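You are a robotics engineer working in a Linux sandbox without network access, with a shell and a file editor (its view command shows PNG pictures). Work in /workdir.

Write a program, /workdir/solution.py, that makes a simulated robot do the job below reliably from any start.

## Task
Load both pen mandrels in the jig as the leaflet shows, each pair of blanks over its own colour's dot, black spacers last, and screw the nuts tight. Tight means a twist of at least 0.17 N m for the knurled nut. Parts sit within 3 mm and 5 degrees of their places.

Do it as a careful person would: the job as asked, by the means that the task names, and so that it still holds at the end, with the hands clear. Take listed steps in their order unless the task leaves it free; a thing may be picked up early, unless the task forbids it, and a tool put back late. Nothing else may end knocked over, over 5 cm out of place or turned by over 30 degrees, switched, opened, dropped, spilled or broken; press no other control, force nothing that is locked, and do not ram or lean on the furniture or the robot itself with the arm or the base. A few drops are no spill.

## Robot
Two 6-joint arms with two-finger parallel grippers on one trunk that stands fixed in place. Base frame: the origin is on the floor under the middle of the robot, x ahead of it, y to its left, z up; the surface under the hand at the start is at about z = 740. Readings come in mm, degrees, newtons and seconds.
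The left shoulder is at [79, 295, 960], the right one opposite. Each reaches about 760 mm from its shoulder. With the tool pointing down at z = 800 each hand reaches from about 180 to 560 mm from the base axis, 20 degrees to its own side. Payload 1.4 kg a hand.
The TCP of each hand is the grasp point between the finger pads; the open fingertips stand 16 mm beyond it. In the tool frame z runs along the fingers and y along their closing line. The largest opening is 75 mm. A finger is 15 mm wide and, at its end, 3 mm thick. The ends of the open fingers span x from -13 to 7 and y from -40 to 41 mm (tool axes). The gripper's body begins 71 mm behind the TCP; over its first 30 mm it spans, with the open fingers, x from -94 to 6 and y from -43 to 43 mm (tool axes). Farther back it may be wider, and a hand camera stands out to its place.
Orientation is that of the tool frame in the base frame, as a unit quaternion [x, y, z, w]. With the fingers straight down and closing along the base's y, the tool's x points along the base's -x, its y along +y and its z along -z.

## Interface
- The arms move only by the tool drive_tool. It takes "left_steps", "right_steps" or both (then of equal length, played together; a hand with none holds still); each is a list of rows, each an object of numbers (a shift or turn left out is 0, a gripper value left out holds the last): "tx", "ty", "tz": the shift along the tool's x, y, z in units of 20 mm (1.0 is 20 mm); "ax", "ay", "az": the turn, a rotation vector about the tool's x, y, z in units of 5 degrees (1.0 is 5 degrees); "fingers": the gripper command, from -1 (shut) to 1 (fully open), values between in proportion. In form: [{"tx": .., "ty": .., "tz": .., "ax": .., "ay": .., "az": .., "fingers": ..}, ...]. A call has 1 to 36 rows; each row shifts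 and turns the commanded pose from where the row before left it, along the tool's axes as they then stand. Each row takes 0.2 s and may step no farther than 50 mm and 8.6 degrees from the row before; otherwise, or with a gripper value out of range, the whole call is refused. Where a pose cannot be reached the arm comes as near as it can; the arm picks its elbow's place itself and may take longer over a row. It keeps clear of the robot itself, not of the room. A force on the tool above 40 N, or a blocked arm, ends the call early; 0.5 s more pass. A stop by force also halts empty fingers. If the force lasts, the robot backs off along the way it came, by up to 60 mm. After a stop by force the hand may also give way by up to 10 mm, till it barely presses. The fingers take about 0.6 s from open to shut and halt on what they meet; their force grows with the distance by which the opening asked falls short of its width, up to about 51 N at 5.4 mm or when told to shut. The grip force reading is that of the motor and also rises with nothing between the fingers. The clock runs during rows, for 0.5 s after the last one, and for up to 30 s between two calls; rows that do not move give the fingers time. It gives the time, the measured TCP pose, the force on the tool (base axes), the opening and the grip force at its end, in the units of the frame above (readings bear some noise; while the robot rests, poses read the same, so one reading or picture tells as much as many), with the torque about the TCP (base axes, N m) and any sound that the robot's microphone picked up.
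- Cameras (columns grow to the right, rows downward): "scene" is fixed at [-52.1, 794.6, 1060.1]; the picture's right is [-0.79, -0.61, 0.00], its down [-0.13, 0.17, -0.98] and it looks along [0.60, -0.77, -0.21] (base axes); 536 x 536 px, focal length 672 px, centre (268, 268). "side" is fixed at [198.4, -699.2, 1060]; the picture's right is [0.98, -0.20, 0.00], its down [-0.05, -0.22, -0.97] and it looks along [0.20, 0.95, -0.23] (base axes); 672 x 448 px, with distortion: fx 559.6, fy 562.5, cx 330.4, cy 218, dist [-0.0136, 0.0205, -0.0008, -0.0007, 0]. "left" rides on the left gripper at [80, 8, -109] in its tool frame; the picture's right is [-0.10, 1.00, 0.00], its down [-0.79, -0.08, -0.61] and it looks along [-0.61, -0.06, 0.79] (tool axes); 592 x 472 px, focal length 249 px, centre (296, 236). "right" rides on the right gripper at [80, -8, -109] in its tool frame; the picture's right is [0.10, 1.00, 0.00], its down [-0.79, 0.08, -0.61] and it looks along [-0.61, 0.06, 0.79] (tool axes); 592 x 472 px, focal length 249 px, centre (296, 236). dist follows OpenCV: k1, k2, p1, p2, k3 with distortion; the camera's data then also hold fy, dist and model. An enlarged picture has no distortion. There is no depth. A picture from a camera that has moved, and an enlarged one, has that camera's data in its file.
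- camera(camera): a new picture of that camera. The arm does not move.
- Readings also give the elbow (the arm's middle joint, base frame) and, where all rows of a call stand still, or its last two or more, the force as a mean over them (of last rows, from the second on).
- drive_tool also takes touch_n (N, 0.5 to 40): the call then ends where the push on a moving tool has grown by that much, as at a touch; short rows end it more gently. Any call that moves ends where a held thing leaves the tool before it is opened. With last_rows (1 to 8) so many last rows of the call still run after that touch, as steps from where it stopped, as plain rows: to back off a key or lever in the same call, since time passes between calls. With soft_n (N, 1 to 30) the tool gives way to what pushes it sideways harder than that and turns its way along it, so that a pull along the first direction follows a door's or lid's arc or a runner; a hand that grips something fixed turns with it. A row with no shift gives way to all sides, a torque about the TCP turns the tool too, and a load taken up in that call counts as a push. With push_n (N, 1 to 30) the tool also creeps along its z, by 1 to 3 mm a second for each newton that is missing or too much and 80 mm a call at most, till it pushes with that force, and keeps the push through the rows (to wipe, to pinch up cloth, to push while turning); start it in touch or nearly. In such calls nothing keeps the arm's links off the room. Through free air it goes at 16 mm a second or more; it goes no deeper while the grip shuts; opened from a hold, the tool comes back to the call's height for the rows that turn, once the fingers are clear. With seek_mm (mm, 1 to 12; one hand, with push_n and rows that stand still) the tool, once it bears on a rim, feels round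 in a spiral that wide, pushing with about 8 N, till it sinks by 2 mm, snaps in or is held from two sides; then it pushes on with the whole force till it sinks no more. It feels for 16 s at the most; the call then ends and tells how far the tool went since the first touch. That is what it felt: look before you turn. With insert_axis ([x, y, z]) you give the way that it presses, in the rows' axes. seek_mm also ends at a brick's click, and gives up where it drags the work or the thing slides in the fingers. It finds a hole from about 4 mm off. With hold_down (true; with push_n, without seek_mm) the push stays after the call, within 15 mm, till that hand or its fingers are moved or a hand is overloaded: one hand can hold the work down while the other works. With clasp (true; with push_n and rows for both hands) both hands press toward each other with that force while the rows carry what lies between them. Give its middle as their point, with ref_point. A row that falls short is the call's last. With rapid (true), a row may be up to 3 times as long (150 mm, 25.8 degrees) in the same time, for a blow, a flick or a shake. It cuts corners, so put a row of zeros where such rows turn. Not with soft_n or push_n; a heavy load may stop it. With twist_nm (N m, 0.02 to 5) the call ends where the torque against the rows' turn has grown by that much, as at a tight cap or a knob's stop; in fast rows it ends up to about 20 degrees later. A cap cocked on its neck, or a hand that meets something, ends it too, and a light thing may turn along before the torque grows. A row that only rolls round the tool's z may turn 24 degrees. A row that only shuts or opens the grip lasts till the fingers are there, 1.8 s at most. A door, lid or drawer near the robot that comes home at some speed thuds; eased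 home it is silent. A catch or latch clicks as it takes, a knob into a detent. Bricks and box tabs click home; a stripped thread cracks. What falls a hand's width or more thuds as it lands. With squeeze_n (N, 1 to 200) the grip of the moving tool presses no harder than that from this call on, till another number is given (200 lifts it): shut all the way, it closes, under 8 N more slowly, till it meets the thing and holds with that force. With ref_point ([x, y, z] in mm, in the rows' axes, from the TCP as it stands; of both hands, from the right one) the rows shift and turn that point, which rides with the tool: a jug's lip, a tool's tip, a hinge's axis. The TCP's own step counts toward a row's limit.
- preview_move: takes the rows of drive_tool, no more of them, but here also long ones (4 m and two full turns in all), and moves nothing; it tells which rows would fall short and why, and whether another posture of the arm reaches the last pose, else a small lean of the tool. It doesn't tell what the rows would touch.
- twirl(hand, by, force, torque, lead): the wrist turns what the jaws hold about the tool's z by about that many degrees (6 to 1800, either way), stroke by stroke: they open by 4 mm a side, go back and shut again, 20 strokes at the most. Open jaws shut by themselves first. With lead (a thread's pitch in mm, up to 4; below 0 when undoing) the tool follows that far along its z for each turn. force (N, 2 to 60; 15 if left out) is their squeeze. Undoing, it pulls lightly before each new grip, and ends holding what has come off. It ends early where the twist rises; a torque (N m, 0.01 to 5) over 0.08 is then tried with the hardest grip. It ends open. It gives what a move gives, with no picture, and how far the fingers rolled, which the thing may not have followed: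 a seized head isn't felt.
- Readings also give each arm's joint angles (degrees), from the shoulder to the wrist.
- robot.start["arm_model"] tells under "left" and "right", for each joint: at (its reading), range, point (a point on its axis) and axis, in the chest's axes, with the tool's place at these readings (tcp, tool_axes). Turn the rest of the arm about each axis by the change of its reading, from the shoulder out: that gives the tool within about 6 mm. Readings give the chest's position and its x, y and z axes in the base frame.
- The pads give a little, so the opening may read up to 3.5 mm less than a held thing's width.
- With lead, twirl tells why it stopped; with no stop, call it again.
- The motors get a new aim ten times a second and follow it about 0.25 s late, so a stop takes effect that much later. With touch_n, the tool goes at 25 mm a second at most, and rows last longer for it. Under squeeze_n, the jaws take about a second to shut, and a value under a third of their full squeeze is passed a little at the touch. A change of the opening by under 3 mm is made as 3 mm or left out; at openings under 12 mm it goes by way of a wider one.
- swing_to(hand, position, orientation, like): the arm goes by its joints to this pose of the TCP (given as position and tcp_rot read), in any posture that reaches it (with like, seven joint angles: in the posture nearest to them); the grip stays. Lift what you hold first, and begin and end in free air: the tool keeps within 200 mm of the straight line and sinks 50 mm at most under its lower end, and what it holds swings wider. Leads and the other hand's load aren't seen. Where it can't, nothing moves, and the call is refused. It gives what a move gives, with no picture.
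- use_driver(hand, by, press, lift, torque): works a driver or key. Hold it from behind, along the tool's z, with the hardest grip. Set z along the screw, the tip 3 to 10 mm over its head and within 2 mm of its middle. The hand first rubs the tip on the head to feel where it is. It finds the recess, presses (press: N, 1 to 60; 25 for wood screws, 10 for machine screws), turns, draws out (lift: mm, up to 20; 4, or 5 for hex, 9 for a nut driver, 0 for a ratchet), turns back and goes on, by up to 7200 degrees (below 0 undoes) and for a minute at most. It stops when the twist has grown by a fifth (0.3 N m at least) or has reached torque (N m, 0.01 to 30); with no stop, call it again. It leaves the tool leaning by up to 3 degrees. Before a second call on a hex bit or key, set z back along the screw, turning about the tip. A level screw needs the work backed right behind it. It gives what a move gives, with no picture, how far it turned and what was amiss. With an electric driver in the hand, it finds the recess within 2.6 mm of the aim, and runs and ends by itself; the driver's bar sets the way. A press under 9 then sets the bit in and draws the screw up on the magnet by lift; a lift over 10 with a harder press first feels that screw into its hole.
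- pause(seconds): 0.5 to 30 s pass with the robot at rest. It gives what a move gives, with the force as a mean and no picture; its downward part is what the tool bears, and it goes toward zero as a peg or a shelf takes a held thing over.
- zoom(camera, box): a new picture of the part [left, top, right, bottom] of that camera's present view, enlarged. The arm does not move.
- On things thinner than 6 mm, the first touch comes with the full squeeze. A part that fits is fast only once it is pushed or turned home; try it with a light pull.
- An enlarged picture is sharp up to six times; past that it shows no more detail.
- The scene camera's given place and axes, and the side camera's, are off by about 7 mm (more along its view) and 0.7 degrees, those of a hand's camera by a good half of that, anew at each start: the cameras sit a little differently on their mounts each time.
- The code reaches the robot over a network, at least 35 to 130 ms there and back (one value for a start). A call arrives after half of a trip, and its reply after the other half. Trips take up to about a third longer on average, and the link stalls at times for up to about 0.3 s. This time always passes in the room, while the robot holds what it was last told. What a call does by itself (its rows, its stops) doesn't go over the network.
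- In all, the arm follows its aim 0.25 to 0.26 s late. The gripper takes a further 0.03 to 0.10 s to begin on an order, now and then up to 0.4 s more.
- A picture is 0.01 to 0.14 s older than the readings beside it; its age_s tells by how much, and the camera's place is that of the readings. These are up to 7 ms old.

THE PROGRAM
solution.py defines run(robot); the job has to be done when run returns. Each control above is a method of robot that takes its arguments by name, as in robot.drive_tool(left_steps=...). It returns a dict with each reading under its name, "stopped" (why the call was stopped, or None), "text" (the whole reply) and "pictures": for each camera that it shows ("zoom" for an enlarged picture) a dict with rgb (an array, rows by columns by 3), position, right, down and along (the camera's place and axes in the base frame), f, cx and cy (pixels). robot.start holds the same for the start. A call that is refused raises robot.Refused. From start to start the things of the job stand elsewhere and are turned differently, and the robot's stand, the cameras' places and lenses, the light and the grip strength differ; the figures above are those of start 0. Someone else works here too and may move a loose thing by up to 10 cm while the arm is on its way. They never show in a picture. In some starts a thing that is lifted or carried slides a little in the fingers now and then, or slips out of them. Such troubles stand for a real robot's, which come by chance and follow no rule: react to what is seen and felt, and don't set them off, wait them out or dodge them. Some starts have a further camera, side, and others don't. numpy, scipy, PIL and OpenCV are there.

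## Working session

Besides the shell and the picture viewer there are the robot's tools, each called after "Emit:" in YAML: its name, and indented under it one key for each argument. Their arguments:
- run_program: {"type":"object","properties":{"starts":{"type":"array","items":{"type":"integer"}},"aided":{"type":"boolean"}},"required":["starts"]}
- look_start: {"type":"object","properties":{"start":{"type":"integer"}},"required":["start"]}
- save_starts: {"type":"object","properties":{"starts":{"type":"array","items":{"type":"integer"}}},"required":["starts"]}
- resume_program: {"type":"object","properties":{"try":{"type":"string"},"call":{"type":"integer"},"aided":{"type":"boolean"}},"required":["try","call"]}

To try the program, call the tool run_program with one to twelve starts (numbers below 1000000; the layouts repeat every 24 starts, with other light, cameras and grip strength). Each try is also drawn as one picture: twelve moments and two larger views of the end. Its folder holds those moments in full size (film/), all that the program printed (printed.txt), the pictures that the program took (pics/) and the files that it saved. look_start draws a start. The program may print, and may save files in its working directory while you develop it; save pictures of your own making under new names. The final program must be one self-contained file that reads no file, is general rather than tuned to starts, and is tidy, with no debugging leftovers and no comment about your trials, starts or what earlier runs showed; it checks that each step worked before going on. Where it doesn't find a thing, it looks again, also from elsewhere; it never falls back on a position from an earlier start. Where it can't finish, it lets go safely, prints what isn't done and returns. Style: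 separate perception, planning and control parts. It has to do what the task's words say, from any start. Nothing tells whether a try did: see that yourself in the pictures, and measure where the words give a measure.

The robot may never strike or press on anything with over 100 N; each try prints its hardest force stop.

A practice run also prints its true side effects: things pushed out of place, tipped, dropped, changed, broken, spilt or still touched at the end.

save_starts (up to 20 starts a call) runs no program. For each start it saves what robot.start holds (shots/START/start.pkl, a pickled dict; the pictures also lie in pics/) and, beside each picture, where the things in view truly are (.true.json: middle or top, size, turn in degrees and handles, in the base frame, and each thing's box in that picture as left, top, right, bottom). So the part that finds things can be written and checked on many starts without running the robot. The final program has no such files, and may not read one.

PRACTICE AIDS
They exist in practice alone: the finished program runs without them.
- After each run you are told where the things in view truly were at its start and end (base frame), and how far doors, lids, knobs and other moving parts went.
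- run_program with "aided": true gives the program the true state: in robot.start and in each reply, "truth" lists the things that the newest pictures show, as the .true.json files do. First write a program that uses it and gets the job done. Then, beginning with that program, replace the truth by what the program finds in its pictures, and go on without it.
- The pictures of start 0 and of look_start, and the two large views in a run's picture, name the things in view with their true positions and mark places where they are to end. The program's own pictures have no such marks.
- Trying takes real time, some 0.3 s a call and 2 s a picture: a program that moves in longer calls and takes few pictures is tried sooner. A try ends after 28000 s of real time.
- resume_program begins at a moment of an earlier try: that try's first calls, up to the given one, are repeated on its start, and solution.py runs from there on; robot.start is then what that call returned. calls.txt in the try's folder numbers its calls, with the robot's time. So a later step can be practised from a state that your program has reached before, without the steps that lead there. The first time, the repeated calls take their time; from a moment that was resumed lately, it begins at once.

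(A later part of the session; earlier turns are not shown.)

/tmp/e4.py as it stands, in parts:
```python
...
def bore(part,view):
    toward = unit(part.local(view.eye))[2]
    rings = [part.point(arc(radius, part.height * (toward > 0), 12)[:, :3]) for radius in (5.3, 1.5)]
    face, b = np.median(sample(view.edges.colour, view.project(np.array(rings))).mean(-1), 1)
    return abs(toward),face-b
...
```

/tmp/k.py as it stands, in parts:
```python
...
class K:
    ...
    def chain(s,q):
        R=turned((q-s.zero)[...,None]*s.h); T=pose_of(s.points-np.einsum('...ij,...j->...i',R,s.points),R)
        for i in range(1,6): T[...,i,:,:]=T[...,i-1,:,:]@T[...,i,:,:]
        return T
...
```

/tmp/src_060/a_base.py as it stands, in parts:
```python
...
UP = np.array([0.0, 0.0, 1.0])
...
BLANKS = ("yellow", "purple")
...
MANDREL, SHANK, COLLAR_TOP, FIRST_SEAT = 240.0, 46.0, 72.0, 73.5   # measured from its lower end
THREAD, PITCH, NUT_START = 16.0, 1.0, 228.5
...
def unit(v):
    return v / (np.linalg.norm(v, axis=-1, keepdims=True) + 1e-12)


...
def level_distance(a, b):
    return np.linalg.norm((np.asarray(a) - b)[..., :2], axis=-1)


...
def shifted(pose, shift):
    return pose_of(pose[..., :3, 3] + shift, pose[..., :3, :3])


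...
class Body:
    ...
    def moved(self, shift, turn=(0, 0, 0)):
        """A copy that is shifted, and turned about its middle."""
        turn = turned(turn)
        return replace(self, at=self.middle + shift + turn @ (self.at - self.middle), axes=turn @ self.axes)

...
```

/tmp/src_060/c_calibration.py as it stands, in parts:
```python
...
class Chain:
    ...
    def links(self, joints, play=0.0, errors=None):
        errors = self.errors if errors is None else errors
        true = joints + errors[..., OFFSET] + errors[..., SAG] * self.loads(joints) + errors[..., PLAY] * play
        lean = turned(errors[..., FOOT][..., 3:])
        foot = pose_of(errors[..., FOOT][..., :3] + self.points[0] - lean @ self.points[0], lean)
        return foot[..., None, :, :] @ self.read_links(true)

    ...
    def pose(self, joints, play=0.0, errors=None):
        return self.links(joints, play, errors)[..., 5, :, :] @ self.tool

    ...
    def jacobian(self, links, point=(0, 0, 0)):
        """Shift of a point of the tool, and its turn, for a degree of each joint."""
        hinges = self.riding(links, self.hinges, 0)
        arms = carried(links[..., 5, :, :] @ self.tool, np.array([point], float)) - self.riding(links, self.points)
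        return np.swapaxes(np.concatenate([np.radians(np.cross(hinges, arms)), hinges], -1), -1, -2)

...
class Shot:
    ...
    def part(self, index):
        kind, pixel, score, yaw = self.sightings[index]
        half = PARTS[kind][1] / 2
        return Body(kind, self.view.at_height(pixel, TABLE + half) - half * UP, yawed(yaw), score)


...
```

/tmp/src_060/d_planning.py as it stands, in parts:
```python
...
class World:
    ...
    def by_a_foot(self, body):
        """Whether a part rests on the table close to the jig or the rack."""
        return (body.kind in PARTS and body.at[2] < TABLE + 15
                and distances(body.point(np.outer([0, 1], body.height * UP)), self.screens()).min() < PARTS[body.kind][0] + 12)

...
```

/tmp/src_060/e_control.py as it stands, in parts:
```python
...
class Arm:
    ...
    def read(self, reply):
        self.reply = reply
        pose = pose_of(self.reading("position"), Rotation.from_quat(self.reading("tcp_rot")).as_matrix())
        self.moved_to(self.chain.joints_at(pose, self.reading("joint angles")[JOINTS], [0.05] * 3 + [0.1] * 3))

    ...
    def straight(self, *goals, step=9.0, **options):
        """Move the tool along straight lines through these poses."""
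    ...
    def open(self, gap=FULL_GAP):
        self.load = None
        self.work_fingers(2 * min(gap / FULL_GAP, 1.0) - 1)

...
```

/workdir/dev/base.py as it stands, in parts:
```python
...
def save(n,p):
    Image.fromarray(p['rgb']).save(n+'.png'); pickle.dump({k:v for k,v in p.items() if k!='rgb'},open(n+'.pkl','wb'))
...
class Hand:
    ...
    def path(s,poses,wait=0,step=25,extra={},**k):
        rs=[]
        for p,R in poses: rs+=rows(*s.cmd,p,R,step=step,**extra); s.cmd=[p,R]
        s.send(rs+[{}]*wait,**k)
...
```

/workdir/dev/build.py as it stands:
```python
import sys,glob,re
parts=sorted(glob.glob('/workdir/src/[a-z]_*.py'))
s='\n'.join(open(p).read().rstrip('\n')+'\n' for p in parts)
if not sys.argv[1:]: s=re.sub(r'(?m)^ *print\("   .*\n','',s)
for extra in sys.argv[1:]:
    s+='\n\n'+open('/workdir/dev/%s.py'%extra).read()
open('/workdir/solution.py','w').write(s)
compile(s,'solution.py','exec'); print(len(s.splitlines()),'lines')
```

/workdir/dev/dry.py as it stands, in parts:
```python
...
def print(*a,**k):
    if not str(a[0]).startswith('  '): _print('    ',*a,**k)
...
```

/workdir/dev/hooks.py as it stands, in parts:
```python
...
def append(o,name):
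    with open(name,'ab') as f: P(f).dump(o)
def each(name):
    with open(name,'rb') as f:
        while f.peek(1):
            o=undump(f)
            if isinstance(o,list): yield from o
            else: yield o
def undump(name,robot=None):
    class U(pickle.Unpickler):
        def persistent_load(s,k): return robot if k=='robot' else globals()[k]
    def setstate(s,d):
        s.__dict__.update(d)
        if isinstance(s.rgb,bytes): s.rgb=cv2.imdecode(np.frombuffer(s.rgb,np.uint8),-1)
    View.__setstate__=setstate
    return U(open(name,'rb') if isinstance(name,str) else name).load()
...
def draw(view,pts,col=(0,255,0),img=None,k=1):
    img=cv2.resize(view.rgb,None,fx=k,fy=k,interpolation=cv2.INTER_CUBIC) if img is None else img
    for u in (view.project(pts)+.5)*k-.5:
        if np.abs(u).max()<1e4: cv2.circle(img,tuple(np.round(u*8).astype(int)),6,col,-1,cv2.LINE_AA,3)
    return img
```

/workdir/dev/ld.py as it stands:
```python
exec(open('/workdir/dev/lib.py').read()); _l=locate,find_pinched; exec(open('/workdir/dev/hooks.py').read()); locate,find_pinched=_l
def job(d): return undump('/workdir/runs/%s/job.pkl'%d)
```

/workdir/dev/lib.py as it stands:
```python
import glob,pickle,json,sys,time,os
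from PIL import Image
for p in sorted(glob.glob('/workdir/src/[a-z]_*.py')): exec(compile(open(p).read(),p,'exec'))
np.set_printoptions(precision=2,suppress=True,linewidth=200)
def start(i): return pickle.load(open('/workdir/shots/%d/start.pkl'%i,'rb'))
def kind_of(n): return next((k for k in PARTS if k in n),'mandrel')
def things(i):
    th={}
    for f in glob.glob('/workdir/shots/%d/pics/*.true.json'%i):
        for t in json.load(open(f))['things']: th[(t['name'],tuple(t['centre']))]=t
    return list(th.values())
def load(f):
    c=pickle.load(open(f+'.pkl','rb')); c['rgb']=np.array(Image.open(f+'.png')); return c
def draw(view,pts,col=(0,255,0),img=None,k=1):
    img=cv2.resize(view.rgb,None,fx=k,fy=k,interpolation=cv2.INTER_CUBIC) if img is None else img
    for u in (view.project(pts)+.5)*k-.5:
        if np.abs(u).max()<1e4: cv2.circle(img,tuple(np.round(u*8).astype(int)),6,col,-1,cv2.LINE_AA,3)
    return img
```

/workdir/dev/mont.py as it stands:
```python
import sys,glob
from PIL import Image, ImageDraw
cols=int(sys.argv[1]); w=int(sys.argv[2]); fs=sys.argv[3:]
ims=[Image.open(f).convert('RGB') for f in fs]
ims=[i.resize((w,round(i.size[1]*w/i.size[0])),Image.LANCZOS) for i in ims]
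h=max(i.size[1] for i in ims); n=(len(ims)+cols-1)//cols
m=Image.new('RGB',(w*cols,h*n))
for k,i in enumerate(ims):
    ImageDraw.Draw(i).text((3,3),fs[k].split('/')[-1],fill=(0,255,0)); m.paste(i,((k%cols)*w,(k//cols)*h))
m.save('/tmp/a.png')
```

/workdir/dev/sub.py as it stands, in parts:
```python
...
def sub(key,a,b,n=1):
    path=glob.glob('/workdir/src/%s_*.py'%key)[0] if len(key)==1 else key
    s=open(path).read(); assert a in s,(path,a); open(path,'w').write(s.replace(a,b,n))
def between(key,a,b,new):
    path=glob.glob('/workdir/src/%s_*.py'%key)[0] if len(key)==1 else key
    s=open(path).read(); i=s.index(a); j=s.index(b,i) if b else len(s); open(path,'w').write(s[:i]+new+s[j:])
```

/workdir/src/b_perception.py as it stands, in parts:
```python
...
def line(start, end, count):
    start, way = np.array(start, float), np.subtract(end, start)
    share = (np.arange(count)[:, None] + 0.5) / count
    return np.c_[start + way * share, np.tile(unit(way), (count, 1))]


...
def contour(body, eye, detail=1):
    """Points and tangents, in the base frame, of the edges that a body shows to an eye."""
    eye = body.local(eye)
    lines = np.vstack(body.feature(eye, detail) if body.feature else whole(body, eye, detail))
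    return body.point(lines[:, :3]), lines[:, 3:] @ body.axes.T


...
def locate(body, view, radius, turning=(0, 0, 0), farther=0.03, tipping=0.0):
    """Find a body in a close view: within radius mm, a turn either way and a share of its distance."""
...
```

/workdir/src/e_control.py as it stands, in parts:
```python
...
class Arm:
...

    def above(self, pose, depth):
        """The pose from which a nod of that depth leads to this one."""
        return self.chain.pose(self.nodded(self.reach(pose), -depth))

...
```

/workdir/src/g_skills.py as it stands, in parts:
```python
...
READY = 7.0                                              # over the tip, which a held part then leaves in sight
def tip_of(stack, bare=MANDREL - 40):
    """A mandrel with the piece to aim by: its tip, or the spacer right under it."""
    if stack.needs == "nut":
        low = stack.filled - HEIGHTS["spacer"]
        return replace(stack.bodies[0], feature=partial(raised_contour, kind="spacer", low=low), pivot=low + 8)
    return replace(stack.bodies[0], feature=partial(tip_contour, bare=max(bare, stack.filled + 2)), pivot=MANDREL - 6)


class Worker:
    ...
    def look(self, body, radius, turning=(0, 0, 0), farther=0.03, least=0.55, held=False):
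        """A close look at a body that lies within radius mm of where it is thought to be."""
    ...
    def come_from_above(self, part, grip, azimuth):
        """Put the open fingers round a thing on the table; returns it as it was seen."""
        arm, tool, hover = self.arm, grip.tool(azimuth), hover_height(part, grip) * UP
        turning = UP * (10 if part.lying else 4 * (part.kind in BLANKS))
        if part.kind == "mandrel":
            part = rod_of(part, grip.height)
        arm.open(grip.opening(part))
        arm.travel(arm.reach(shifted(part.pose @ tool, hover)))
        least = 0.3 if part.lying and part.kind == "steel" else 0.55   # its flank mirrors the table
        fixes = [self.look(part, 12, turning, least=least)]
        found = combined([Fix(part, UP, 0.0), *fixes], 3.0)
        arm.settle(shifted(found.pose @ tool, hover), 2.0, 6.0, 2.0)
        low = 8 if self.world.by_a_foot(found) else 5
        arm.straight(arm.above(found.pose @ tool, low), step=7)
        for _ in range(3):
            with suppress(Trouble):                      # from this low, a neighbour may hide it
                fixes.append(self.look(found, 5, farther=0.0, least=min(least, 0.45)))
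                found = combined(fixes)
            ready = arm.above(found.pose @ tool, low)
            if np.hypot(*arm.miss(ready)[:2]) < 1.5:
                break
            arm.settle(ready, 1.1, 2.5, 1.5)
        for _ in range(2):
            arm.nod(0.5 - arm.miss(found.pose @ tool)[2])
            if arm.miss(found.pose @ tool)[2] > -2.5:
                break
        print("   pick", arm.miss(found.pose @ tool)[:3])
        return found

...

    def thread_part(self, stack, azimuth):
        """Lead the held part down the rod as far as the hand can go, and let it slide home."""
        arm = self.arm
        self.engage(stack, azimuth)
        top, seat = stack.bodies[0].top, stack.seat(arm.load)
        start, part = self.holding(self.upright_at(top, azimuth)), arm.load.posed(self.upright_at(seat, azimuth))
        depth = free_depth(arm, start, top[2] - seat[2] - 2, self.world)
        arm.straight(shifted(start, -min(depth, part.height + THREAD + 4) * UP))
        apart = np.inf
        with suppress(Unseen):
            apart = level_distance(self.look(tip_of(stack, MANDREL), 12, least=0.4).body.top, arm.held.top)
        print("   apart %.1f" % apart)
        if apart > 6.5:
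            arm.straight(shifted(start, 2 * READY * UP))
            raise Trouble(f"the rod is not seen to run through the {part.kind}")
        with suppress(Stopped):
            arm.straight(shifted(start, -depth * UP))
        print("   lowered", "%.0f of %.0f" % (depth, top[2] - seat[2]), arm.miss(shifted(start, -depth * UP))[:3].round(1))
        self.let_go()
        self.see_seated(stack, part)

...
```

```bash
cd /workdir; dev/rd 060_start111 524 553 | cut -c1-170; python3 dev/mont.py 3 500 runs/060_start111/see_13[789].jpg runs/060_start111/see_140.jpg runs/060_start111/setback2.png runs/060_start109/see_260.jpg
```

```text
524 900.8 drive r n2  p[436.9 -50.7 938.4] F[ 0. -0.  1.] T[0.   0.07 0.  ] gap 32.8 g 0  
525 903.0 drive r n8  p[391.3 -55.2 940.5] F[ 3.  2. -0.] T[-0.01  0.02  0.02] gap 32.8 g 0  
527 904.6 swing r n0  p[391.2 -55.2 940.4] F[2. 2. 1.] T[ 0.   -0.01  0.05] gap 32.8 g 0  
528 912.5 drive r n36  p[ 213.9 -560.6 1067. ] F[ 1.  0. -2.] T[-0.05  0.03 -0.04] gap 32.8 g 0  
529 913.3 drive r n1  p[ 213.8 -560.7 1067.1] F[ 1.  1. -2.] T[-0.05 -0.02 -0.01] gap 32.8 g 0  
530 914.3 drive l n2  p[ 211.3  555.9 1068.9] F[ 1.  0. -1.] T[0.04 0.   0.01] gap 30.0 g 0  
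531 915.1 swing l n0  p[ 211.   556.  1068.9] F[1. 1. 2.] T[-0.03  0.    0.04] gap 30.0 g 0  
532 923.0 drive l n36  p[290.7 268.6 844. ] F[ 2.  1. -0.] T[0.   0.06 0.05] gap 30.0 g 0  
533 925.0 drive l n7  p[260.8 230.1 821.6] F[ 0.  1. -0.] T[0.   0.05 0.02] gap 30.0 g 0  
535 926.7 drive l n4 R p[260.8 229.7 822. ] F[ 0. -0.  0.] T[0.05 0.03 0.04] gap 30.0 g 0  
536 928.1 drive l n4 R p[258.9 227.5 821.3] F[ 1.  1. -1.] T[ 0.   -0.06 -0.04] gap 30.0 g 0  
537 930.5 drive l n9  p[261.  228.6 780.9] F[0. 1. 2.] T[-0.01  0.06 -0.02] gap 30.0 g 0  
539 932.4 drive l n4 R p[269.5 230.2 785.8] F[-0. -2.  2.] T[ 0.   -0.02  0.05] gap 30.0 g 0  
540 933.8 drive l n4 R p[262.8 228.8 781.6] F[ 0. -0.  0.] T[0.01 0.04 0.02] gap 30.0 g 0  
541 935.2 drive l n4 R p[268.4 227.5 784.6] F[1. 0. 0.] T[ 0.01 -0.03 -0.01] gap 30.0 g 0  
542 936.2 drive l n4 R p[255.3 227.9 777.4] F[1. 0. 2.] T[ 0.01 -0.02 -0.06] gap 30.4 g 1  
543 937.0 swing l n0  p[255.7 228.  777.6] F[-0.  1.  1.] T[ 0.    0.   -0.03] gap 30.4 g 0  
544 938.6 drive l n5  p[267.6 227.9 784.9] F[ 1. -0. -1.] T[-0.05 -0.06  0.04] gap 30.0 g 0  
545 939.8 drive l n3  p[264.1 228.3 781.9] F[0. 1. 2.] T[-0.01 -0.01  0.  ] gap 30.0 g 0  
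547 941.4 drive l n4 R p[266.8 229.3 784.2] F[-0. -1. -0.] T[ 0.03 -0.01  0.06] gap 30.0 g 0  
548 942.9 drive l n4 R p[265.  228.4 783.6] F[-2. -1. -0.] T[-0.01 -0.03  0.01] gap 30.0 g 0  
550 944.5 drive l n4 R p[265.6 227.6 784.1] F[-1. -2.  1.] T[ 0.04 -0.03  0.03] gap 30.0 g 0  
551 946.5 drive l n7  p[259.5 227.6 777.7] F[-0.  0.  1.] T[-0.01  0.04 -0.02] gap 30.4 g 0  
552 948.7 drive l n2 {'squeeze_n': 22} p[260.7 228.1 777.6] F[-1. -1.  2.] T[ 0.01  0.   -0.01] gap 0.0 g 25  
```

View /tmp/a.png

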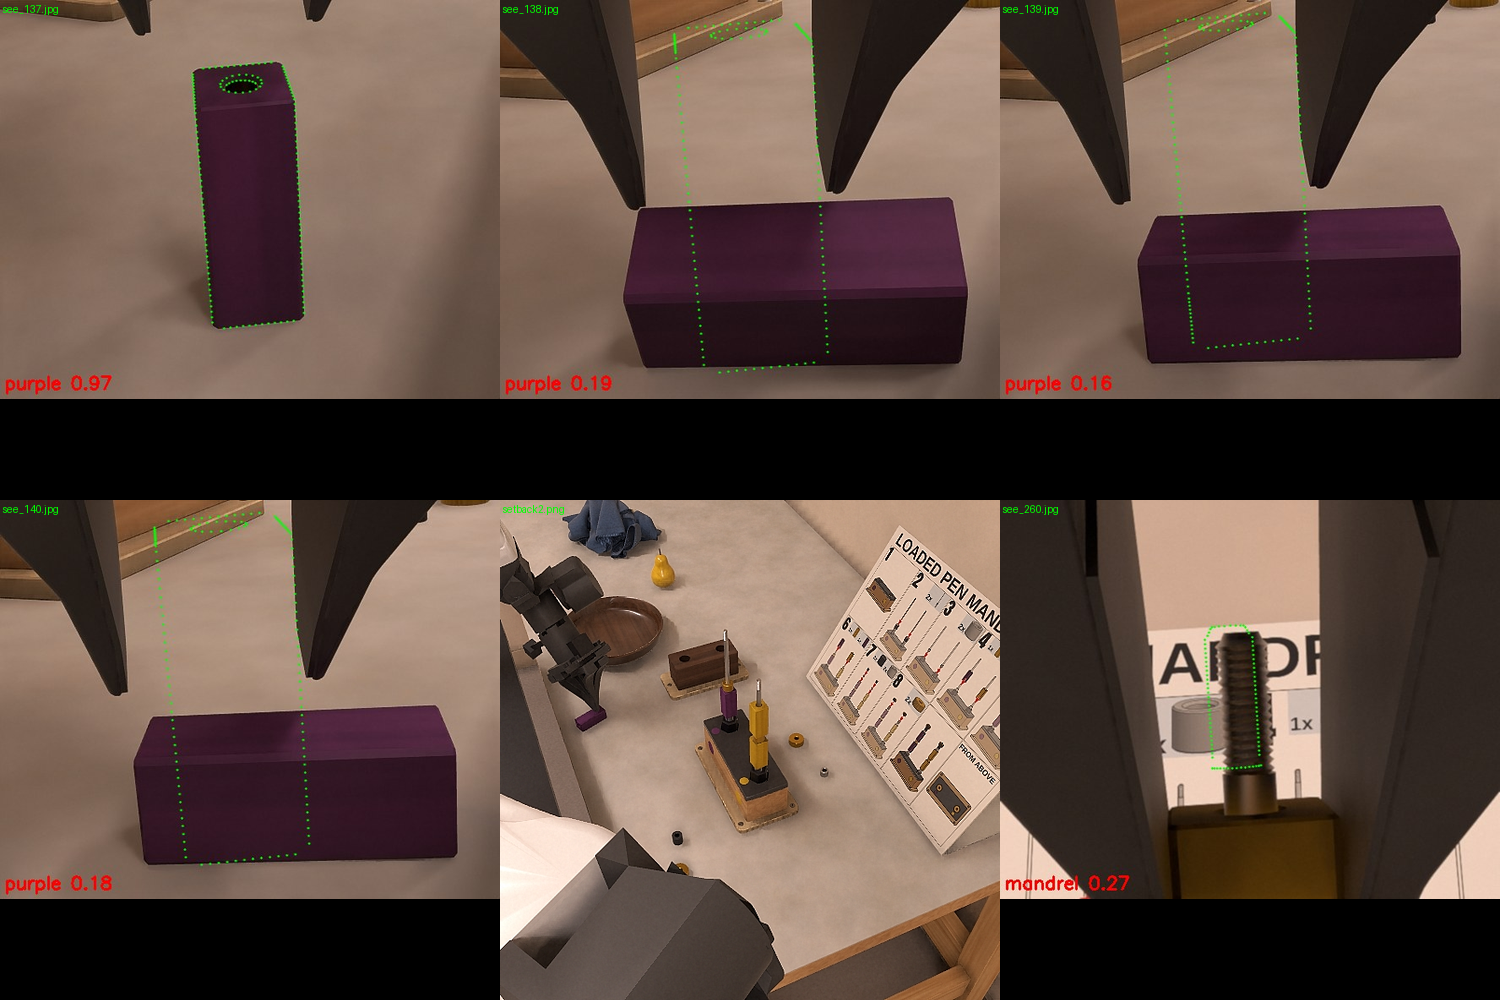

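```bash
cd /workdir; grep -A1 -E '^542 ' runs/060_start111/readings.txt | cut -c1-700; cat > /tmp/t.py <<'E'
exec(open('/workdir/dev/ld.py').read())
J=job('060_start111'); L=undump('/workdir/runs/060_start111/log.pkl'); ch=J.arms[0].chain
for l in L:
    p=ch.pose(l[5])[:3,3]
    if l[1]=='left' and level_distance(p,np.array([260,228,0]))<20 and p[2]<830:
        print(l[0],p.round(1),l[5].round(1),'want',(l[3] if l[0]=='tap' else l[3][-1]-l[2]),'got',l[5]-l[2], l[4] if l[0]=='tap' else '')
E
python3 /tmp/t.py | head -50; grep -n "class Grip" -A75 src/d_planning.py
```

```text
542 936.2 drive l n4 {'rapid': True} p[255.3 227.9 777.4] F[1. 0. 2.] T[ 0.01 -0.02 -0.06] gap 30.4 g 1  
TEXT time_s: 936.2 | left_position: [255.3, 227.9, 777.4] | left_tcp_rot: [0.459, 0.823, -0.177, 0.284] | left_wrist_force: [0.8, 0.5, 2.5] | left_torque: [0.01, -0.02, -0.06] | left_finger_gap: 30.4 | left_gripper_force: 0.7 | left_joint angles: [3.2, -1.4, 0.0, 166.7, -8.7, 57.6, -48.3] | left_elbow: [73.9, 299.1, 1223.9] | left hand out of reach, approached as far as the arm can: row 2 (row 2: the arm would meet the robot's body; short by 5.0 mm and 1.0 degrees) | right_position: [213.0, -561.6, 1069.5] | right_tcp_rot: [0.475, 0.856, -0.104, 0.176] | right_wrist_force: [0.3, -0.5, -1.2] | right_torque: [-0.05, 0.0, -0.01] | right_finger_gap: 32.8 | right_gripper_force: 0.1 | right_joint 
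glide [257.1 230.7 817.9] [  3.1 -15.5 160.8  11.3  58.4 -48.8] want [ 63.43 -12.67  74.01 -62.15 -30.93 -50.47] got [ 63.28 -13.31  74.43 -62.42 -30.75 -50.46] 
tap [257.1 230.2 818.2] [  2.8 -15.4 160.7  11.4  57.8 -48.8] want [ 0.   0.  -0.  -0.  -0.6  0. ] got [-0.02 -0.17 -0.11 -0.   -0.44  0.41] [[0.32 0.98 0.12 0.81 0.38 0.56]
 [1.09 0.38 0.64 0.29 0.83 0.4 ]]
tap [255.2 228.1 817.5] [  3.  -15.  160.7  11.5  57.3 -48.7] want [ 0.    0.25  0.   -0.   -0.52 -0.  ] got [ 0.21  0.35  0.    0.1  -0.55  0.08] [[0.32 0.98 0.12 0.81 0.43 0.56]
 [1.09 0.38 0.64 0.29 0.83 0.4 ]]
glide [257.1 229.2 777.4] [  3.5  -2.2 165.8  -7.7  58.4 -48.8] want [  0.55  12.78   4.51 -19.07   0.97   0.07] got [  0.5   12.84   5.11 -19.17   1.09  -0.02] 
tap [265.6 230.6 782.3] [  2.9  -2.9 165.1  -7.6  58.2 -49.5] want [ 0.   -0.3  -0.31 -0.31 -0.15  0.  ] got [-0.34 -0.94 -0.7   0.   -0.08 -0.31] [[0.32 0.98 0.12 0.81 0.42 0.56]
 [1.09 0.33 0.64 0.29 0.83 0.4 ]]
tap [258.9 229.3 778.1] [  3.   -1.9 165.5  -7.5  57.7 -49.4] want [ 0.    0.54  0.14  0.16 -0.6   0.  ] got [ 0.11  0.97  0.35  0.15 -0.46  0.14] [[ 0.32  0.85 -0.01  0.96  0.45  0.56]
 [ 1.09  0.33  0.64  0.29  0.83  0.4 ]]
tap [264.5 227.9 781.1] [  3.1  -2.4 165.6  -8.8  57.6 -49.4] want [ 0.   -0.13 -0.15 -0.16 -0.33  0.  ] got [ 0.16 -0.43  0.06 -1.3  -0.16 -0.03] [[ 0.32  0.85 -0.01  0.96  0.5   0.56]
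 [ 1.09  0.2   0.54  0.29  0.83  0.4 ]]
glide [263.7 228.3 781.4] [  3.4  -2.6 165.1  -7.5  58.1 -48.8] want [ 0.44 -0.79 -1.44  1.09  0.64 -0.35] got [ 0.29 -1.11 -1.64  1.14  0.49 -0.52] 
glide [260.2 228.8 778.5] [  3.5  -1.9 165.2  -7.5  58.3 -48.8] want [ 0.15  0.32  0.19 -0.05  0.14  0.17] got [0.1  0.65 0.17 0.06 0.2  0.  ] 
tap [262.9 229.7 780.7] [  3.1  -2.5 165.   -7.1  58.2 -49.2] want [ 0.   -0.24 -0.09 -0.1  -0.15  0.  ] got [-0.16 -0.67 -0.27  0.27 -0.06  0.01] [[0.32 0.73 0.14 0.83 0.55 0.56]
 [1.09 0.2  0.54 0.29 0.83 0.4 ]]
tap [261.1 228.9 780.1] [  3.1  -2.4 165.2  -7.2  57.9 -49.1] want [ 0.    0.22  0.05 -0.   -0.36  0.  ] got [ 0.05  0.08  0.18 -0.02 -0.28  0.08] [[0.32 0.6  0.05 0.98 0.6  0.56]
 [1.09 0.2  0.54 0.29 0.83 0.4 ]]
tap [261.7 228.  780.6] [  3.   -2.3 165.1  -7.3  57.4 -49.2] want [ 0.    0.   -0.09 -0.15 -0.33  0.  ] got [ 0.16 -0.11 -0.16 -0.15 -0.38  0.38] [[0.32 0.6  0.05 0.98 0.64 0.56]
 [1.09 0.25 0.47 0.29 0.83 0.4 ]]
glide [255.6 228.2 774.2] [  3.1  -0.3 165.1  -7.4  57.4 -49.1] want [0.   1.95 0.   0.   0.   0.  ] got [ 0.14  1.96  0.   -0.05  0.08  0.07] 
glide [256.  228.9 825. ] [  2.9 -16.9 159.6  14.5  57.4 -49.6] want [ -0.16 -16.23  -5.65  21.93   0.12  -0.06] got [ -0.23 -16.85  -5.52  22.37   0.02  -0.4 ] 
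glide [268.  232.9 787.3] [  3.1  42.2 109.2  58.6  76.   21.9] want [-35.02  50.65  12.05  -7.87 -16.64 -45.26] got [-35.11  50.67  12.4   -7.95 -16.33 -45.41] 
tap [268.2 230.8 788.3] [  3.1  42.2 109.1  58.6  75.4  21.9] want [ 0.   -0.18 -0.    0.   -0.52  0.  ] got [ 0.07 -0.12  0.18 -0.04 -0.67 -0.04] [[0.32 0.6  0.02 0.98 0.61 0.56]
 [1.09 0.25 0.47 0.29 0.83 0.4 ]]
glide [277.8 229.8 764.4] [  3.4  45.6 108.2  54.   75.7  22.1] want [ 0.23  3.25 -0.2  -4.88  0.31  0.27] got [ 0.33  3.39 -0.9  -4.68  0.37  0.17] 
tap [271.  229.6 764.9] [  3.3  45.7 109.1  54.3  75.3  22. ] want [ 0.    0.27  0.37  0.24 -0.25 -0.  ] got [-0.06  0.04  1.05  0.24 -0.45 -0.04] [[0.32 0.63 0.02 0.98 0.54 0.56]
 [1.09 0.25 0.47 0.29 0.83 0.4 ]]
tap [275.6 228.8 764. ] [  3.4  45.6 108.7  53.8  75.3  22. ] want [-0.   -0.15 -0.22 -0.38  0.    0.  ] got [ 0.1  -0.11 -0.39 -0.55 -0.01 -0.02] [[0.32 0.63 0.02 0.98 0.43 0.56]
 [1.09 0.3  0.34 0.29 0.83 0.4 ]]
tap [273.1 230.1 764.4] [  3.4  45.6 108.9  54.   75.6  22. ] want [-0.   -0.    0.07  0.13  0.23  0.  ] got [-0.06  0.01  0.26  0.27  0.32 -0.04] [[ 0.32  0.65 -0.07  0.9   0.43  0.56]
 [ 1.09  0.3   0.34  0.29  0.83  0.4 ]]
tap [275.7 230.5 764. ] [  3.2  45.6 108.6  53.8  75.6  22. ] want [-0.   -0.07 -0.08 -0.14  0.    0.  ] got [-0.14 -0.   -0.27 -0.19  0.    0.01] [[ 0.32  0.65 -0.07  0.9   0.43  0.56]
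 [ 1.09  0.3   0.25  0.22  0.78  0.4 ]]
tap [274.4 230.2 764.5] [  3.3  45.6 108.7  54.   75.5  22. ] want [ 0.    0.    0.18  0.15 -0.2   0.  ] got [ 0.07 -0.1   0.36  0.05 -0.1  -0.03] [[ 0.32  0.79 -0.17  0.87  0.43  0.56]
 [ 1.09  0.3   0.25  0.22  0.78  0.4 ]]
glide [268.  230.5 757.5] [  3.2  47.6 108.7  54.   75.4  22. ] want [0.   1.59 0.   0.   0.   0.  ] got [-0.02  1.94  0.15 -0.07 -0.   -0.04] 
glide [266.3 230.  798.9] [  3.4  41.2 108.5  61.3  75.4  22. ] want [ 0.13 -6.63  0.05  6.57  0.04 -0.01] got [ 0.28 -6.57 -0.05  7.12  0.03  0.  ] 
295:class Grip:
296-    """The tool leans by tilt from a thing's axis; its point pinch lies on that axis at height."""
297-    tilt: float
298-    height: float
299-    pinch: tuple
300-    cost: float = 0.0
301-    lean: float = 0.0                                    # sideways; the closing fingers tip the thing by as much
302-    askew: float = 0.0                                   # from the faces of a blank
303-    spin: float = 0.0                                    # round the fingers
304-
305-    def tool(self, azimuth):
306-        """The tool's pose in the thing's axes."""
307-        axes = yawed(azimuth + self.askew) @ turned([self.lean, 0, 0]) @ tool_axes(0, self.tilt, self.spin)
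308-        return pose_of(self.height * UP - axes @ self.pinch, axes)
309-
310-    @property
311-    def endwise(self):
312-        return abs(self.spin) == 90
313-
314-    def opening(self, body):
315-        """The gap with which the fingers come to a body."""
316-        return (body.height if self.endwise else width_of(body, self.askew)) + 2 * JAW_ROOM
317-
318-
319-def lying_grips(body):
320-    """The grips with which a thing that lies can be taken from above, to be stood up."""
321-    if body.kind == "mandrel":
322-        return [Grip(tilt, height, (-1, 0, 7), abs(tilt - 90) / 15 + abs(height - 200) / 15, spin=spin)
323-                for tilt, height, spin in product((55, 72, 90, 108, 125), (182, 196, 210), (0, 180))]
324-    if body.kind in BLANKS:
325-        return [Grip(tilt, 42, (0, 0, 10), (tilt - 58) / 4) for tilt in (58, 65, 72)]
326-    return [Grip(tilt, body.height / 2, (0, 0, 13), abs(tilt - 68) / 8 + abs(askew) / 6, askew=askew)
327-            for tilt, askew in product((60, 68, 76), (0, 15, -15))]
328-
329-
330-def shifting_grips(body):
331-    """The grips, across it or by its ends, with which a part that lies can be moved as it lies."""
332-    grip, grips = partial(Grip, height=body.height / 2, pinch=(1.5, 0, 10 if body.kind in BLANKS else 12)), []
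333-    for side, lean in product((1, -1), (-25, -12, 0, 14, 28, 42)):
334-        grips += [grip(90 + aside, cost=1 + abs(lean) / 20 + abs(aside) / 4, askew=-side * lean, spin=side * 90)
335-                  for aside in ((0,) if body.kind in BLANKS else (0, 15, -15))]
336-        grips += [grip(90 + side * lean, cost=abs(lean) / 20 + abs(askew) / 6, askew=askew, spin=90 - side * 90)
337-                  for askew in ((0,) if body.kind in BLANKS else (0, 18, -18))]
338-    return grips + [replace(each, pinch=SHALLOW_PINCH, cost=each.cost + 4) for each in grips if 42 in (abs(each.askew), abs(each.tilt - 90))]
339-
340-
341-def steepest(body):
342-    """How far the tool can lean while it stands a part on the table."""
343-    return 57 if body.kind in BLANKS else 47
344-
345-
346-def grips_for(body):
347-    """The grips with which a thing can be fitted."""
348-    if body.lying:
349-        return lying_grips(body)
350-    if body.kind == "mandrel":
351-        return [Grip(tilt, height, ROD_PINCH, abs(tilt - 62) / 10 + (height - 105) / 40)
352-                for tilt in (57, 62, 68, 75) for height in (105, 135)]
353-    if body.kind in BLANKS:
354-        return [Grip(tilt, height, (0, 0, 7), abs(tilt - 48) / 8 + (height - 30) / 10)
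355-                for tilt, height in ((30, 30), (37, 30), (43, 30), (48, 30), (52, 38), (43, 38), (57, 42))]
356-    return [Grip(tilt, 8.2 + 1.5 * (body.kind == "spacer"), (1.5, 0, 12), abs(tilt - 45) / 8) for tilt in (25, 32, 39, 45, 49)]
357-
358-
359-def relay_grips(body):
360-    """The grips with which a part can be moved to a better place."""
361-    if body.lying:
362-        return shifting_grips(body)
363-    tilts = (4, 15, 25, 32, 39, 45)
364-    if body.kind in BLANKS:
365-        return [Grip(tilt, 38, (0, 0, 7), abs(lean) / 3 + 3 * (askew != 0), lean, askew) for tilt in (*tilts, 52, 57)
366-                for lean, askew in ((0, 0), (10, 0), (-10, 0), (0, 22), (0, 45), (0, -22))]
367-    usual = [Grip(tilt, min(body.height - 3.3, height) + tilt / 90 + abs(lean) / 9, (1.5, 0, 12),
368-                  abs(lean) / 5 + (height - 8) / 4, lean)
369-             for tilt in tilts for lean in (0, 10, -10, 20, -20) for height in (8, 14)[:1 + (body.kind == "spacer")]]
370-    return (usual + [Grip(tilt, 8.2, SHALLOW_PINCH, 4) for tilt in (43, 48)]
```

```bash
cd /workdir; cat > /tmp/t.py <<'E'
exec(open('/workdir/dev/ld.py').read())
R=[]
J=job('060_start111'); CH={a.side:a.chain for a in J.arms}
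for d in sorted(glob.glob('/workdir/runs/05[26]_start*')+glob.glob('/workdir/runs/060_start*')):
    L=undump(d+'/log.pkl')
    for l,nx in zip(L,L[1:]):
        if l[0]=='glide':
            w=l[3][-1]-l[2]; ch=CH[l[1]]
            if abs(w[1])>.05 and np.abs(np.delete(w,1)).max()<1e-6 and ch.pose(l[5])[2,3]<800:
                T=ch.pose(l[2]); jac=ch.jacobian(ch.links(l[2]))[:3,1]; s=jac/jac[2]
                R.append((abs(s@T[:3,1]-T[2,1])*5,np.hypot(*s[:2])*5,l[7] is None,T[2,3]))
R=np.array(R)
for nm,m in (('pick small',(R[:,2]==1)&(R[:,3]<768)),('pick blank',(R[:,2]==1)&(R[:,3]>=768)),('put',R[:,2]==0)):
    print(nm,m.sum(),np.percentile(R[m,0],[25,50,75,90,95,99,100]),np.percentile(R[m,1],[5,50,95]))
E
python3 /tmp/t.py; grep -n "JAW_ROOM =\|JAW_ROOM, .*=\|, JAW_ROOM.*=" src/*; grep -n "def hover_height" -A5 src/*
```

```text
pick small 340 [0.14 0.27 0.88 1.78 2.25 3.73 4.75] [1.71 2.25 3.66]
pick blank 235 [0.31 0.91 1.62 2.42 3.17 4.48 5.55] [1.42 2.11 3.73]
put 52 [0.18 0.41 1.27 1.7  2.12 2.54 2.7 ] [1.78 2.32 3.48]
src/d_planning.py:291:JAW_ROOM = 6.0                                           # between each open finger and the thing
src/d_planning.py:421:def hover_height(body, grip):
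src/d_planning.py-422-    """How far above its grip the hand first stops."""
src/d_planning.py-423-    return 30 if body.lying else body.height - grip.height + 22
src/d_planning.py-424-
src/d_planning.py-425-
src/d_planning.py-426-def grip_costs(chain, world, body, grips, lenient):
```

```bash
cd /workdir; python3 - <<'E'
import sys; sys.path.insert(0,'/workdir/dev'); from sub import *
sub('e','''    def above(self, pose, depth):''','''    def nod_depth(self, sideways):
        """How deep a nod is that takes the fingers this far along their closing line."""
        way = self.chain.jacobian(self.chain.links(self.joints))[:3, 1]
        return sideways * abs(way[2]) / (abs(way[:2] @ self.pose[:2, 1]) + 1e-6)

    def above(self, pose, depth):''')
sub('g','''low = 8 if self.world.by_a_foot(found) else 5
''','''low = 8 if self.world.by_a_foot(found) else np.clip(arm.nod_depth(1.5), 1 if found.kind in BLANKS and not found.lying else 3, 5)
''')
E
cat dev/dryall.sh; cat > /tmp/t.py <<'E'
exec(open('/workdir/dev/ld.py').read())
for _,n,body,f,v,a,k in each('/workdir/runs/060_start109/sees.pkl'):
    if n==260:
        best=[]
        for dx in np.arange(-3,3.1,1):
            for dz in (-8,-4,0,4,8):
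                g=locate(body.moved(v.axes[:,0]*dx+unit(body.middle-v.eye)*dz),v,1.5); best.append((g.score,dx,dz,g))
        best.sort(key=lambda b:-b[0]); g=best[0][3]; print([b[:3] for b in best[:5]],(g.middle-body.middle)@v.axes,(g.middle-body.middle)@unit(body.middle-v.eye))
        img=draw(v,contour(g,v.eye,3)[0],k=2); img=draw(v,contour(body,v.eye,3)[0],(255,0,0),img,k=2); img[cv2.resize(v.mask,None,fx=2,fy=2)>0,2]=150
        Image.fromarray(img[::-1,::-1]).save('/tmp/a.png'); break
E
python3 /tmp/t.py
```

```text
#!/bin/bash
cd /workdir; (timeout 570 python3 dev/dry.py 0 1 2 3 4 5 6 7 8 9 10 11 > /tmp/d1.txt 2>&1 & timeout 570 python3 dev/dry.py 12 13 14 15 16 17 18 19 20 21 22 23 > /tmp/d2.txt 2>&1; wait); cat /tmp/d1.txt /tmp/d2.txt | sed 's/\[8, 8\] \[True, True\]/ok/' | cut -c1-250 | awk '/ ok /{printf "%s(%s) ",$1,$6;next}{print}'
[(0.28427527096525085, np.float64(1.0), 4), (0.2833041341195227, np.float64(0.0), 0), (0.2820542317680692, np.float64(-2.0), 0), (0.28197997492013055, np.float64(-1.0), 0), (0.28071528297912296, np.float64(0.0), -4)] [ 1.77 -0.23  1.05] 1.0274749232290872
```

View /tmp/a.png

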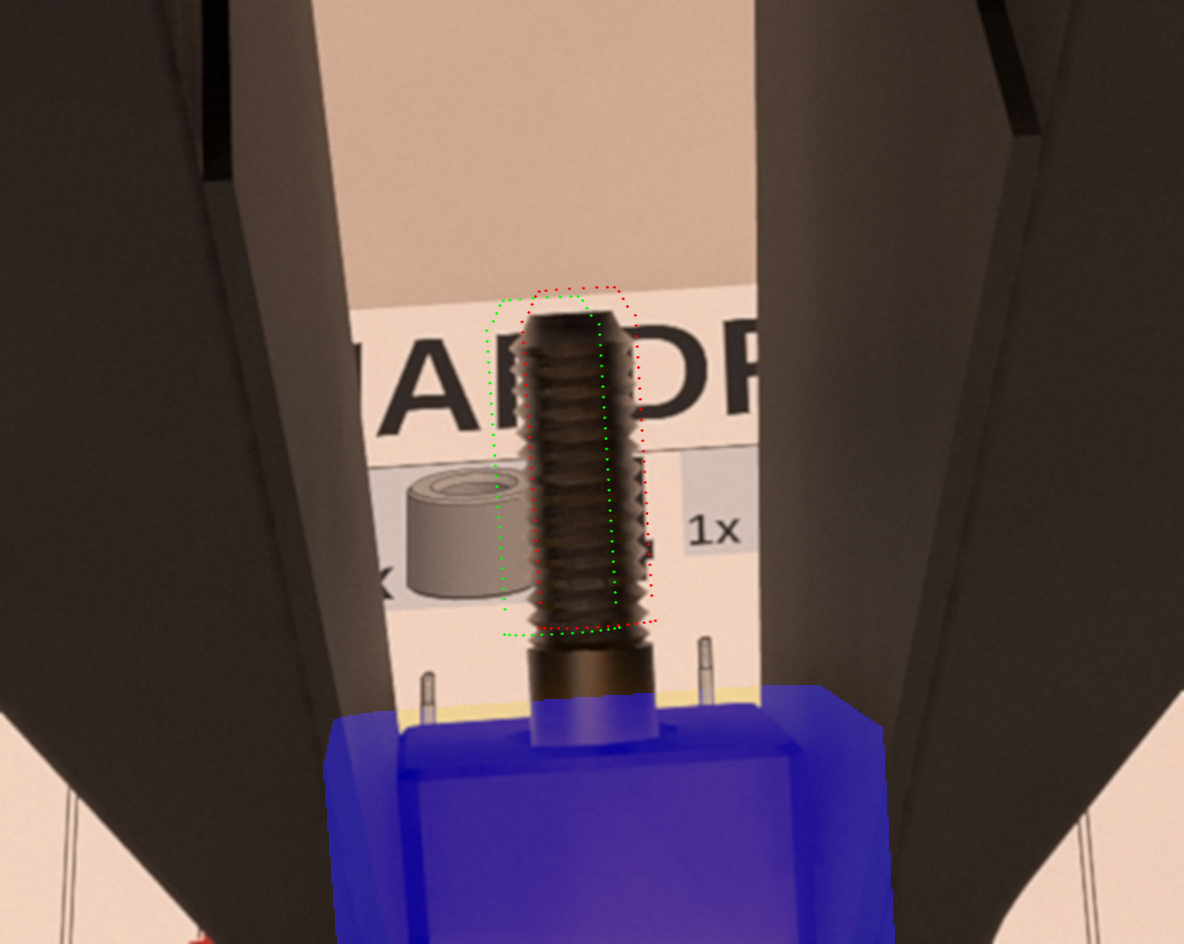

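```bash
cd /workdir; python3 - <<'E'
import sys; sys.path.insert(0,'/workdir/dev'); from sub import *
between('g','''        arm.straight(shifted(start, -min(depth, part.height + THREAD + 4) * UP))''','''            arm.straight(shifted(start, 2 * READY * UP))''','''        if not self.tip_comes_through(stack, start, np.minimum(depth, part.height + THREAD + np.array([4, 14]))):
''')
sub('g','''    def thread_part(self, stack, azimuth):''','''    def tip_comes_through(self, stack, start, depths):
        """Lower the held part to these depths, till the rod's tip is seen; tells whether it is over the bore."""
        for depth in depths:
            self.arm.straight(shifted(start, -depth * UP))
            with suppress(Unseen):
                apart = level_distance(self.look(tip_of(stack, MANDREL), 12, least=0.4).body.top, self.arm.held.top)
                print("   apart %.1f" % apart)
                return apart < 6.5
        return False

    def thread_part(self, stack, azimuth):''')
E
grep -n "def tip_comes_through" -A32 src/g_skills.py; cat dev/sub.py; cat dev/dry.py | head -70
```

```text
447:    def tip_comes_through(self, stack, start, depths):
448-        """Lower the held part to these depths, till the rod's tip is seen; tells whether it is over the bore."""
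449-        for depth in depths:
450-            self.arm.straight(shifted(start, -depth * UP))
451-            with suppress(Unseen):
452-                apart = level_distance(self.look(tip_of(stack, MANDREL), 12, least=0.4).body.top, self.arm.held.top)
453-                print("   apart %.1f" % apart)
454-                return apart < 6.5
455-        return False
456-
457-    def thread_part(self, stack, azimuth):
458-        """Lead the held part down the rod as far as the hand can go, and let it slide home."""
459-        arm = self.arm
460-        self.engage(stack, azimuth)
461-        top, seat = stack.bodies[0].top, stack.seat(arm.load)
462-        start, part = self.holding(self.upright_at(top, azimuth)), arm.load.posed(self.upright_at(seat, azimuth))
463-        depth = free_depth(arm, start, top[2] - seat[2] - 2, self.world)
464-        if not self.tip_comes_through(stack, start, np.minimum(depth, part.height + THREAD + np.array([4, 14]))):
465-            arm.straight(shifted(start, 2 * READY * UP))
466-            raise Trouble(f"the rod is not seen to run through the {part.kind}")
467-        with suppress(Stopped):
468-            arm.straight(shifted(start, -depth * UP))
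469-        print("   lowered", "%.0f of %.0f" % (depth, top[2] - seat[2]), arm.miss(shifted(start, -depth * UP))[:3].round(1))
470-        self.let_go()
471-        self.see_seated(stack, part)
472-
473-    # ---- The nut
474-
475-    def start_nut(self, stack, azimuth):
476-        """Slide the nut down to where the thread takes it, and give it its first turn."""
477-        arm = self.arm
478-        self.engage(stack, azimuth)
479-        seat = stack.thread_start
import glob
def sub(key,a,b,n=1):
    path=glob.glob('/workdir/src/%s_*.py'%key)[0] if len(key)==1 else key
    s=open(path).read(); assert a in s,(path,a); open(path,'w').write(s.replace(a,b,n))
def between(key,a,b,new):
    path=glob.glob('/workdir/src/%s_*.py'%key)[0] if len(key)==1 else key
    s=open(path).read(); i=s.index(a); j=s.index(b,i) if b else len(s); open(path,'w').write(s[:i]+new+s[j:])
"""kinematic dry run of the whole job"""
exec(open('/workdir/dev/ev_plan.py').read().split("if __name__")[0])
import traceback
_print=print
def print(*a,**k):
    if not str(a[0]).startswith('  '): _print('    ',*a,**k)
MIN=[]
def glide(s,way,rest=2,**o):
    way=np.array(way); 
    if not o.get('twist_nm') is None:
        s.turns+=abs(difference(s.chain.pose(way[-1]),s.pose)[5])
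    s.joints=way[-1]+RNG.normal(0,.08,6); s.t+=.2*(len(way)+rest)+.6; s.n+=1
    if o.get('twist_nm') and s.turns>2100: s.turns=0; raise Stopped('twist')
def tap(s,w): s.joints=s.joints+w; s.t+=1.4; s.n+=1
def aopen(s,gap=75): s.load=None; s._gap=gap; s.n+=1; s.t+=1
def ashut(s,f): s._gap=s.width; s.n+=1; s.t+=1.5
Arm.glide,Arm.tap,Arm.open,Arm.shut,Arm.resync=glide,tap,aopen,ashut,lambda s:None
Arm.gap=property(lambda s:s._gap); Arm._gap=75; Arm.t=Arm.n=Arm.turns=0; Arm.width=25
_close=Worker.close_on
def close_on(s,b,g): s.arm.width=width_of(b); _close(s,b,g)
def look(s,body,*a,**k):
    s.arm.n+=1; p=contour(body,s.arm.frame.eye)[0]
    if s.arm.frame.shows(p).mean()<.6: print('out of view',body.kind,body.pivot,'%.2f'%s.arm.frame.shows(p).mean(),traceback.extract_stack()[-2].name)
    return Fix(replace(body,score=.9),unit(body.middle-s.arm.frame.eye),1.0)
def fhm(s,sunk):
    s.arm.n+=1; return replace(s.arm.held,score=.9)
Worker.find_held_mandrel=fhm
Worker.close_on,Worker.look,Worker.wrench=close_on,look,lambda s,*a:.3
_outl=outlooks
def outlooks(arm,world,tool,place):
    r=_outl(arm,world,tool,place)
    if len(r)<2: print('outlooks',len(r))
    return r
def srun(s):
    for a in s.arms: a.rise()
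def review(s,*a): raise SystemExit('review')
Survey.run=srun
def step(s):
  try: _step(s)
  except Trouble:
    print(''.join(l for l in traceback.format_exc().splitlines(True) if ' in ' in l and 'File' in l)[-420:].replace('  File "/workdir/src/','').replace('\n',' ')); s.bad=True
    raise
_step=Job.step; Job.step=step; Survey.review=lambda s,*a:None
if __name__=='__main__':
  for st in map(int,sys.argv[1:]) if sys.argv[1:] else range(24):
    RNG=np.random.default_rng(st); t=time.time(); J=Job(Fake(start(st))); W=world_of(st); J.world.__dict__.update(W.__dict__); J.MOST_SETBACKS=3
    try: J.work(); J.finish()
    except Hopeless as e: print('FAILED',e)
    _print(st,[len(s.bodies) for s in J.world.stacks],[s.tight for s in J.world.stacks],'calls',sum(a.n for a in J.arms),'t %.0f'%sum(a.t for a in J.arms),'%.0fs'%(time.time()-t),flush=True)
```

```bash
cd /workdir; timeout 200 python3 dev/dry.py 13 15 2>&1 | tail; python3 dev/build.py hooks x_full
```

```text
13 [8, 8] [True, True] calls 568 t 1145 12s
15 [8, 8] [True, True] calls 556 t 1122 9s
3353 lines
```

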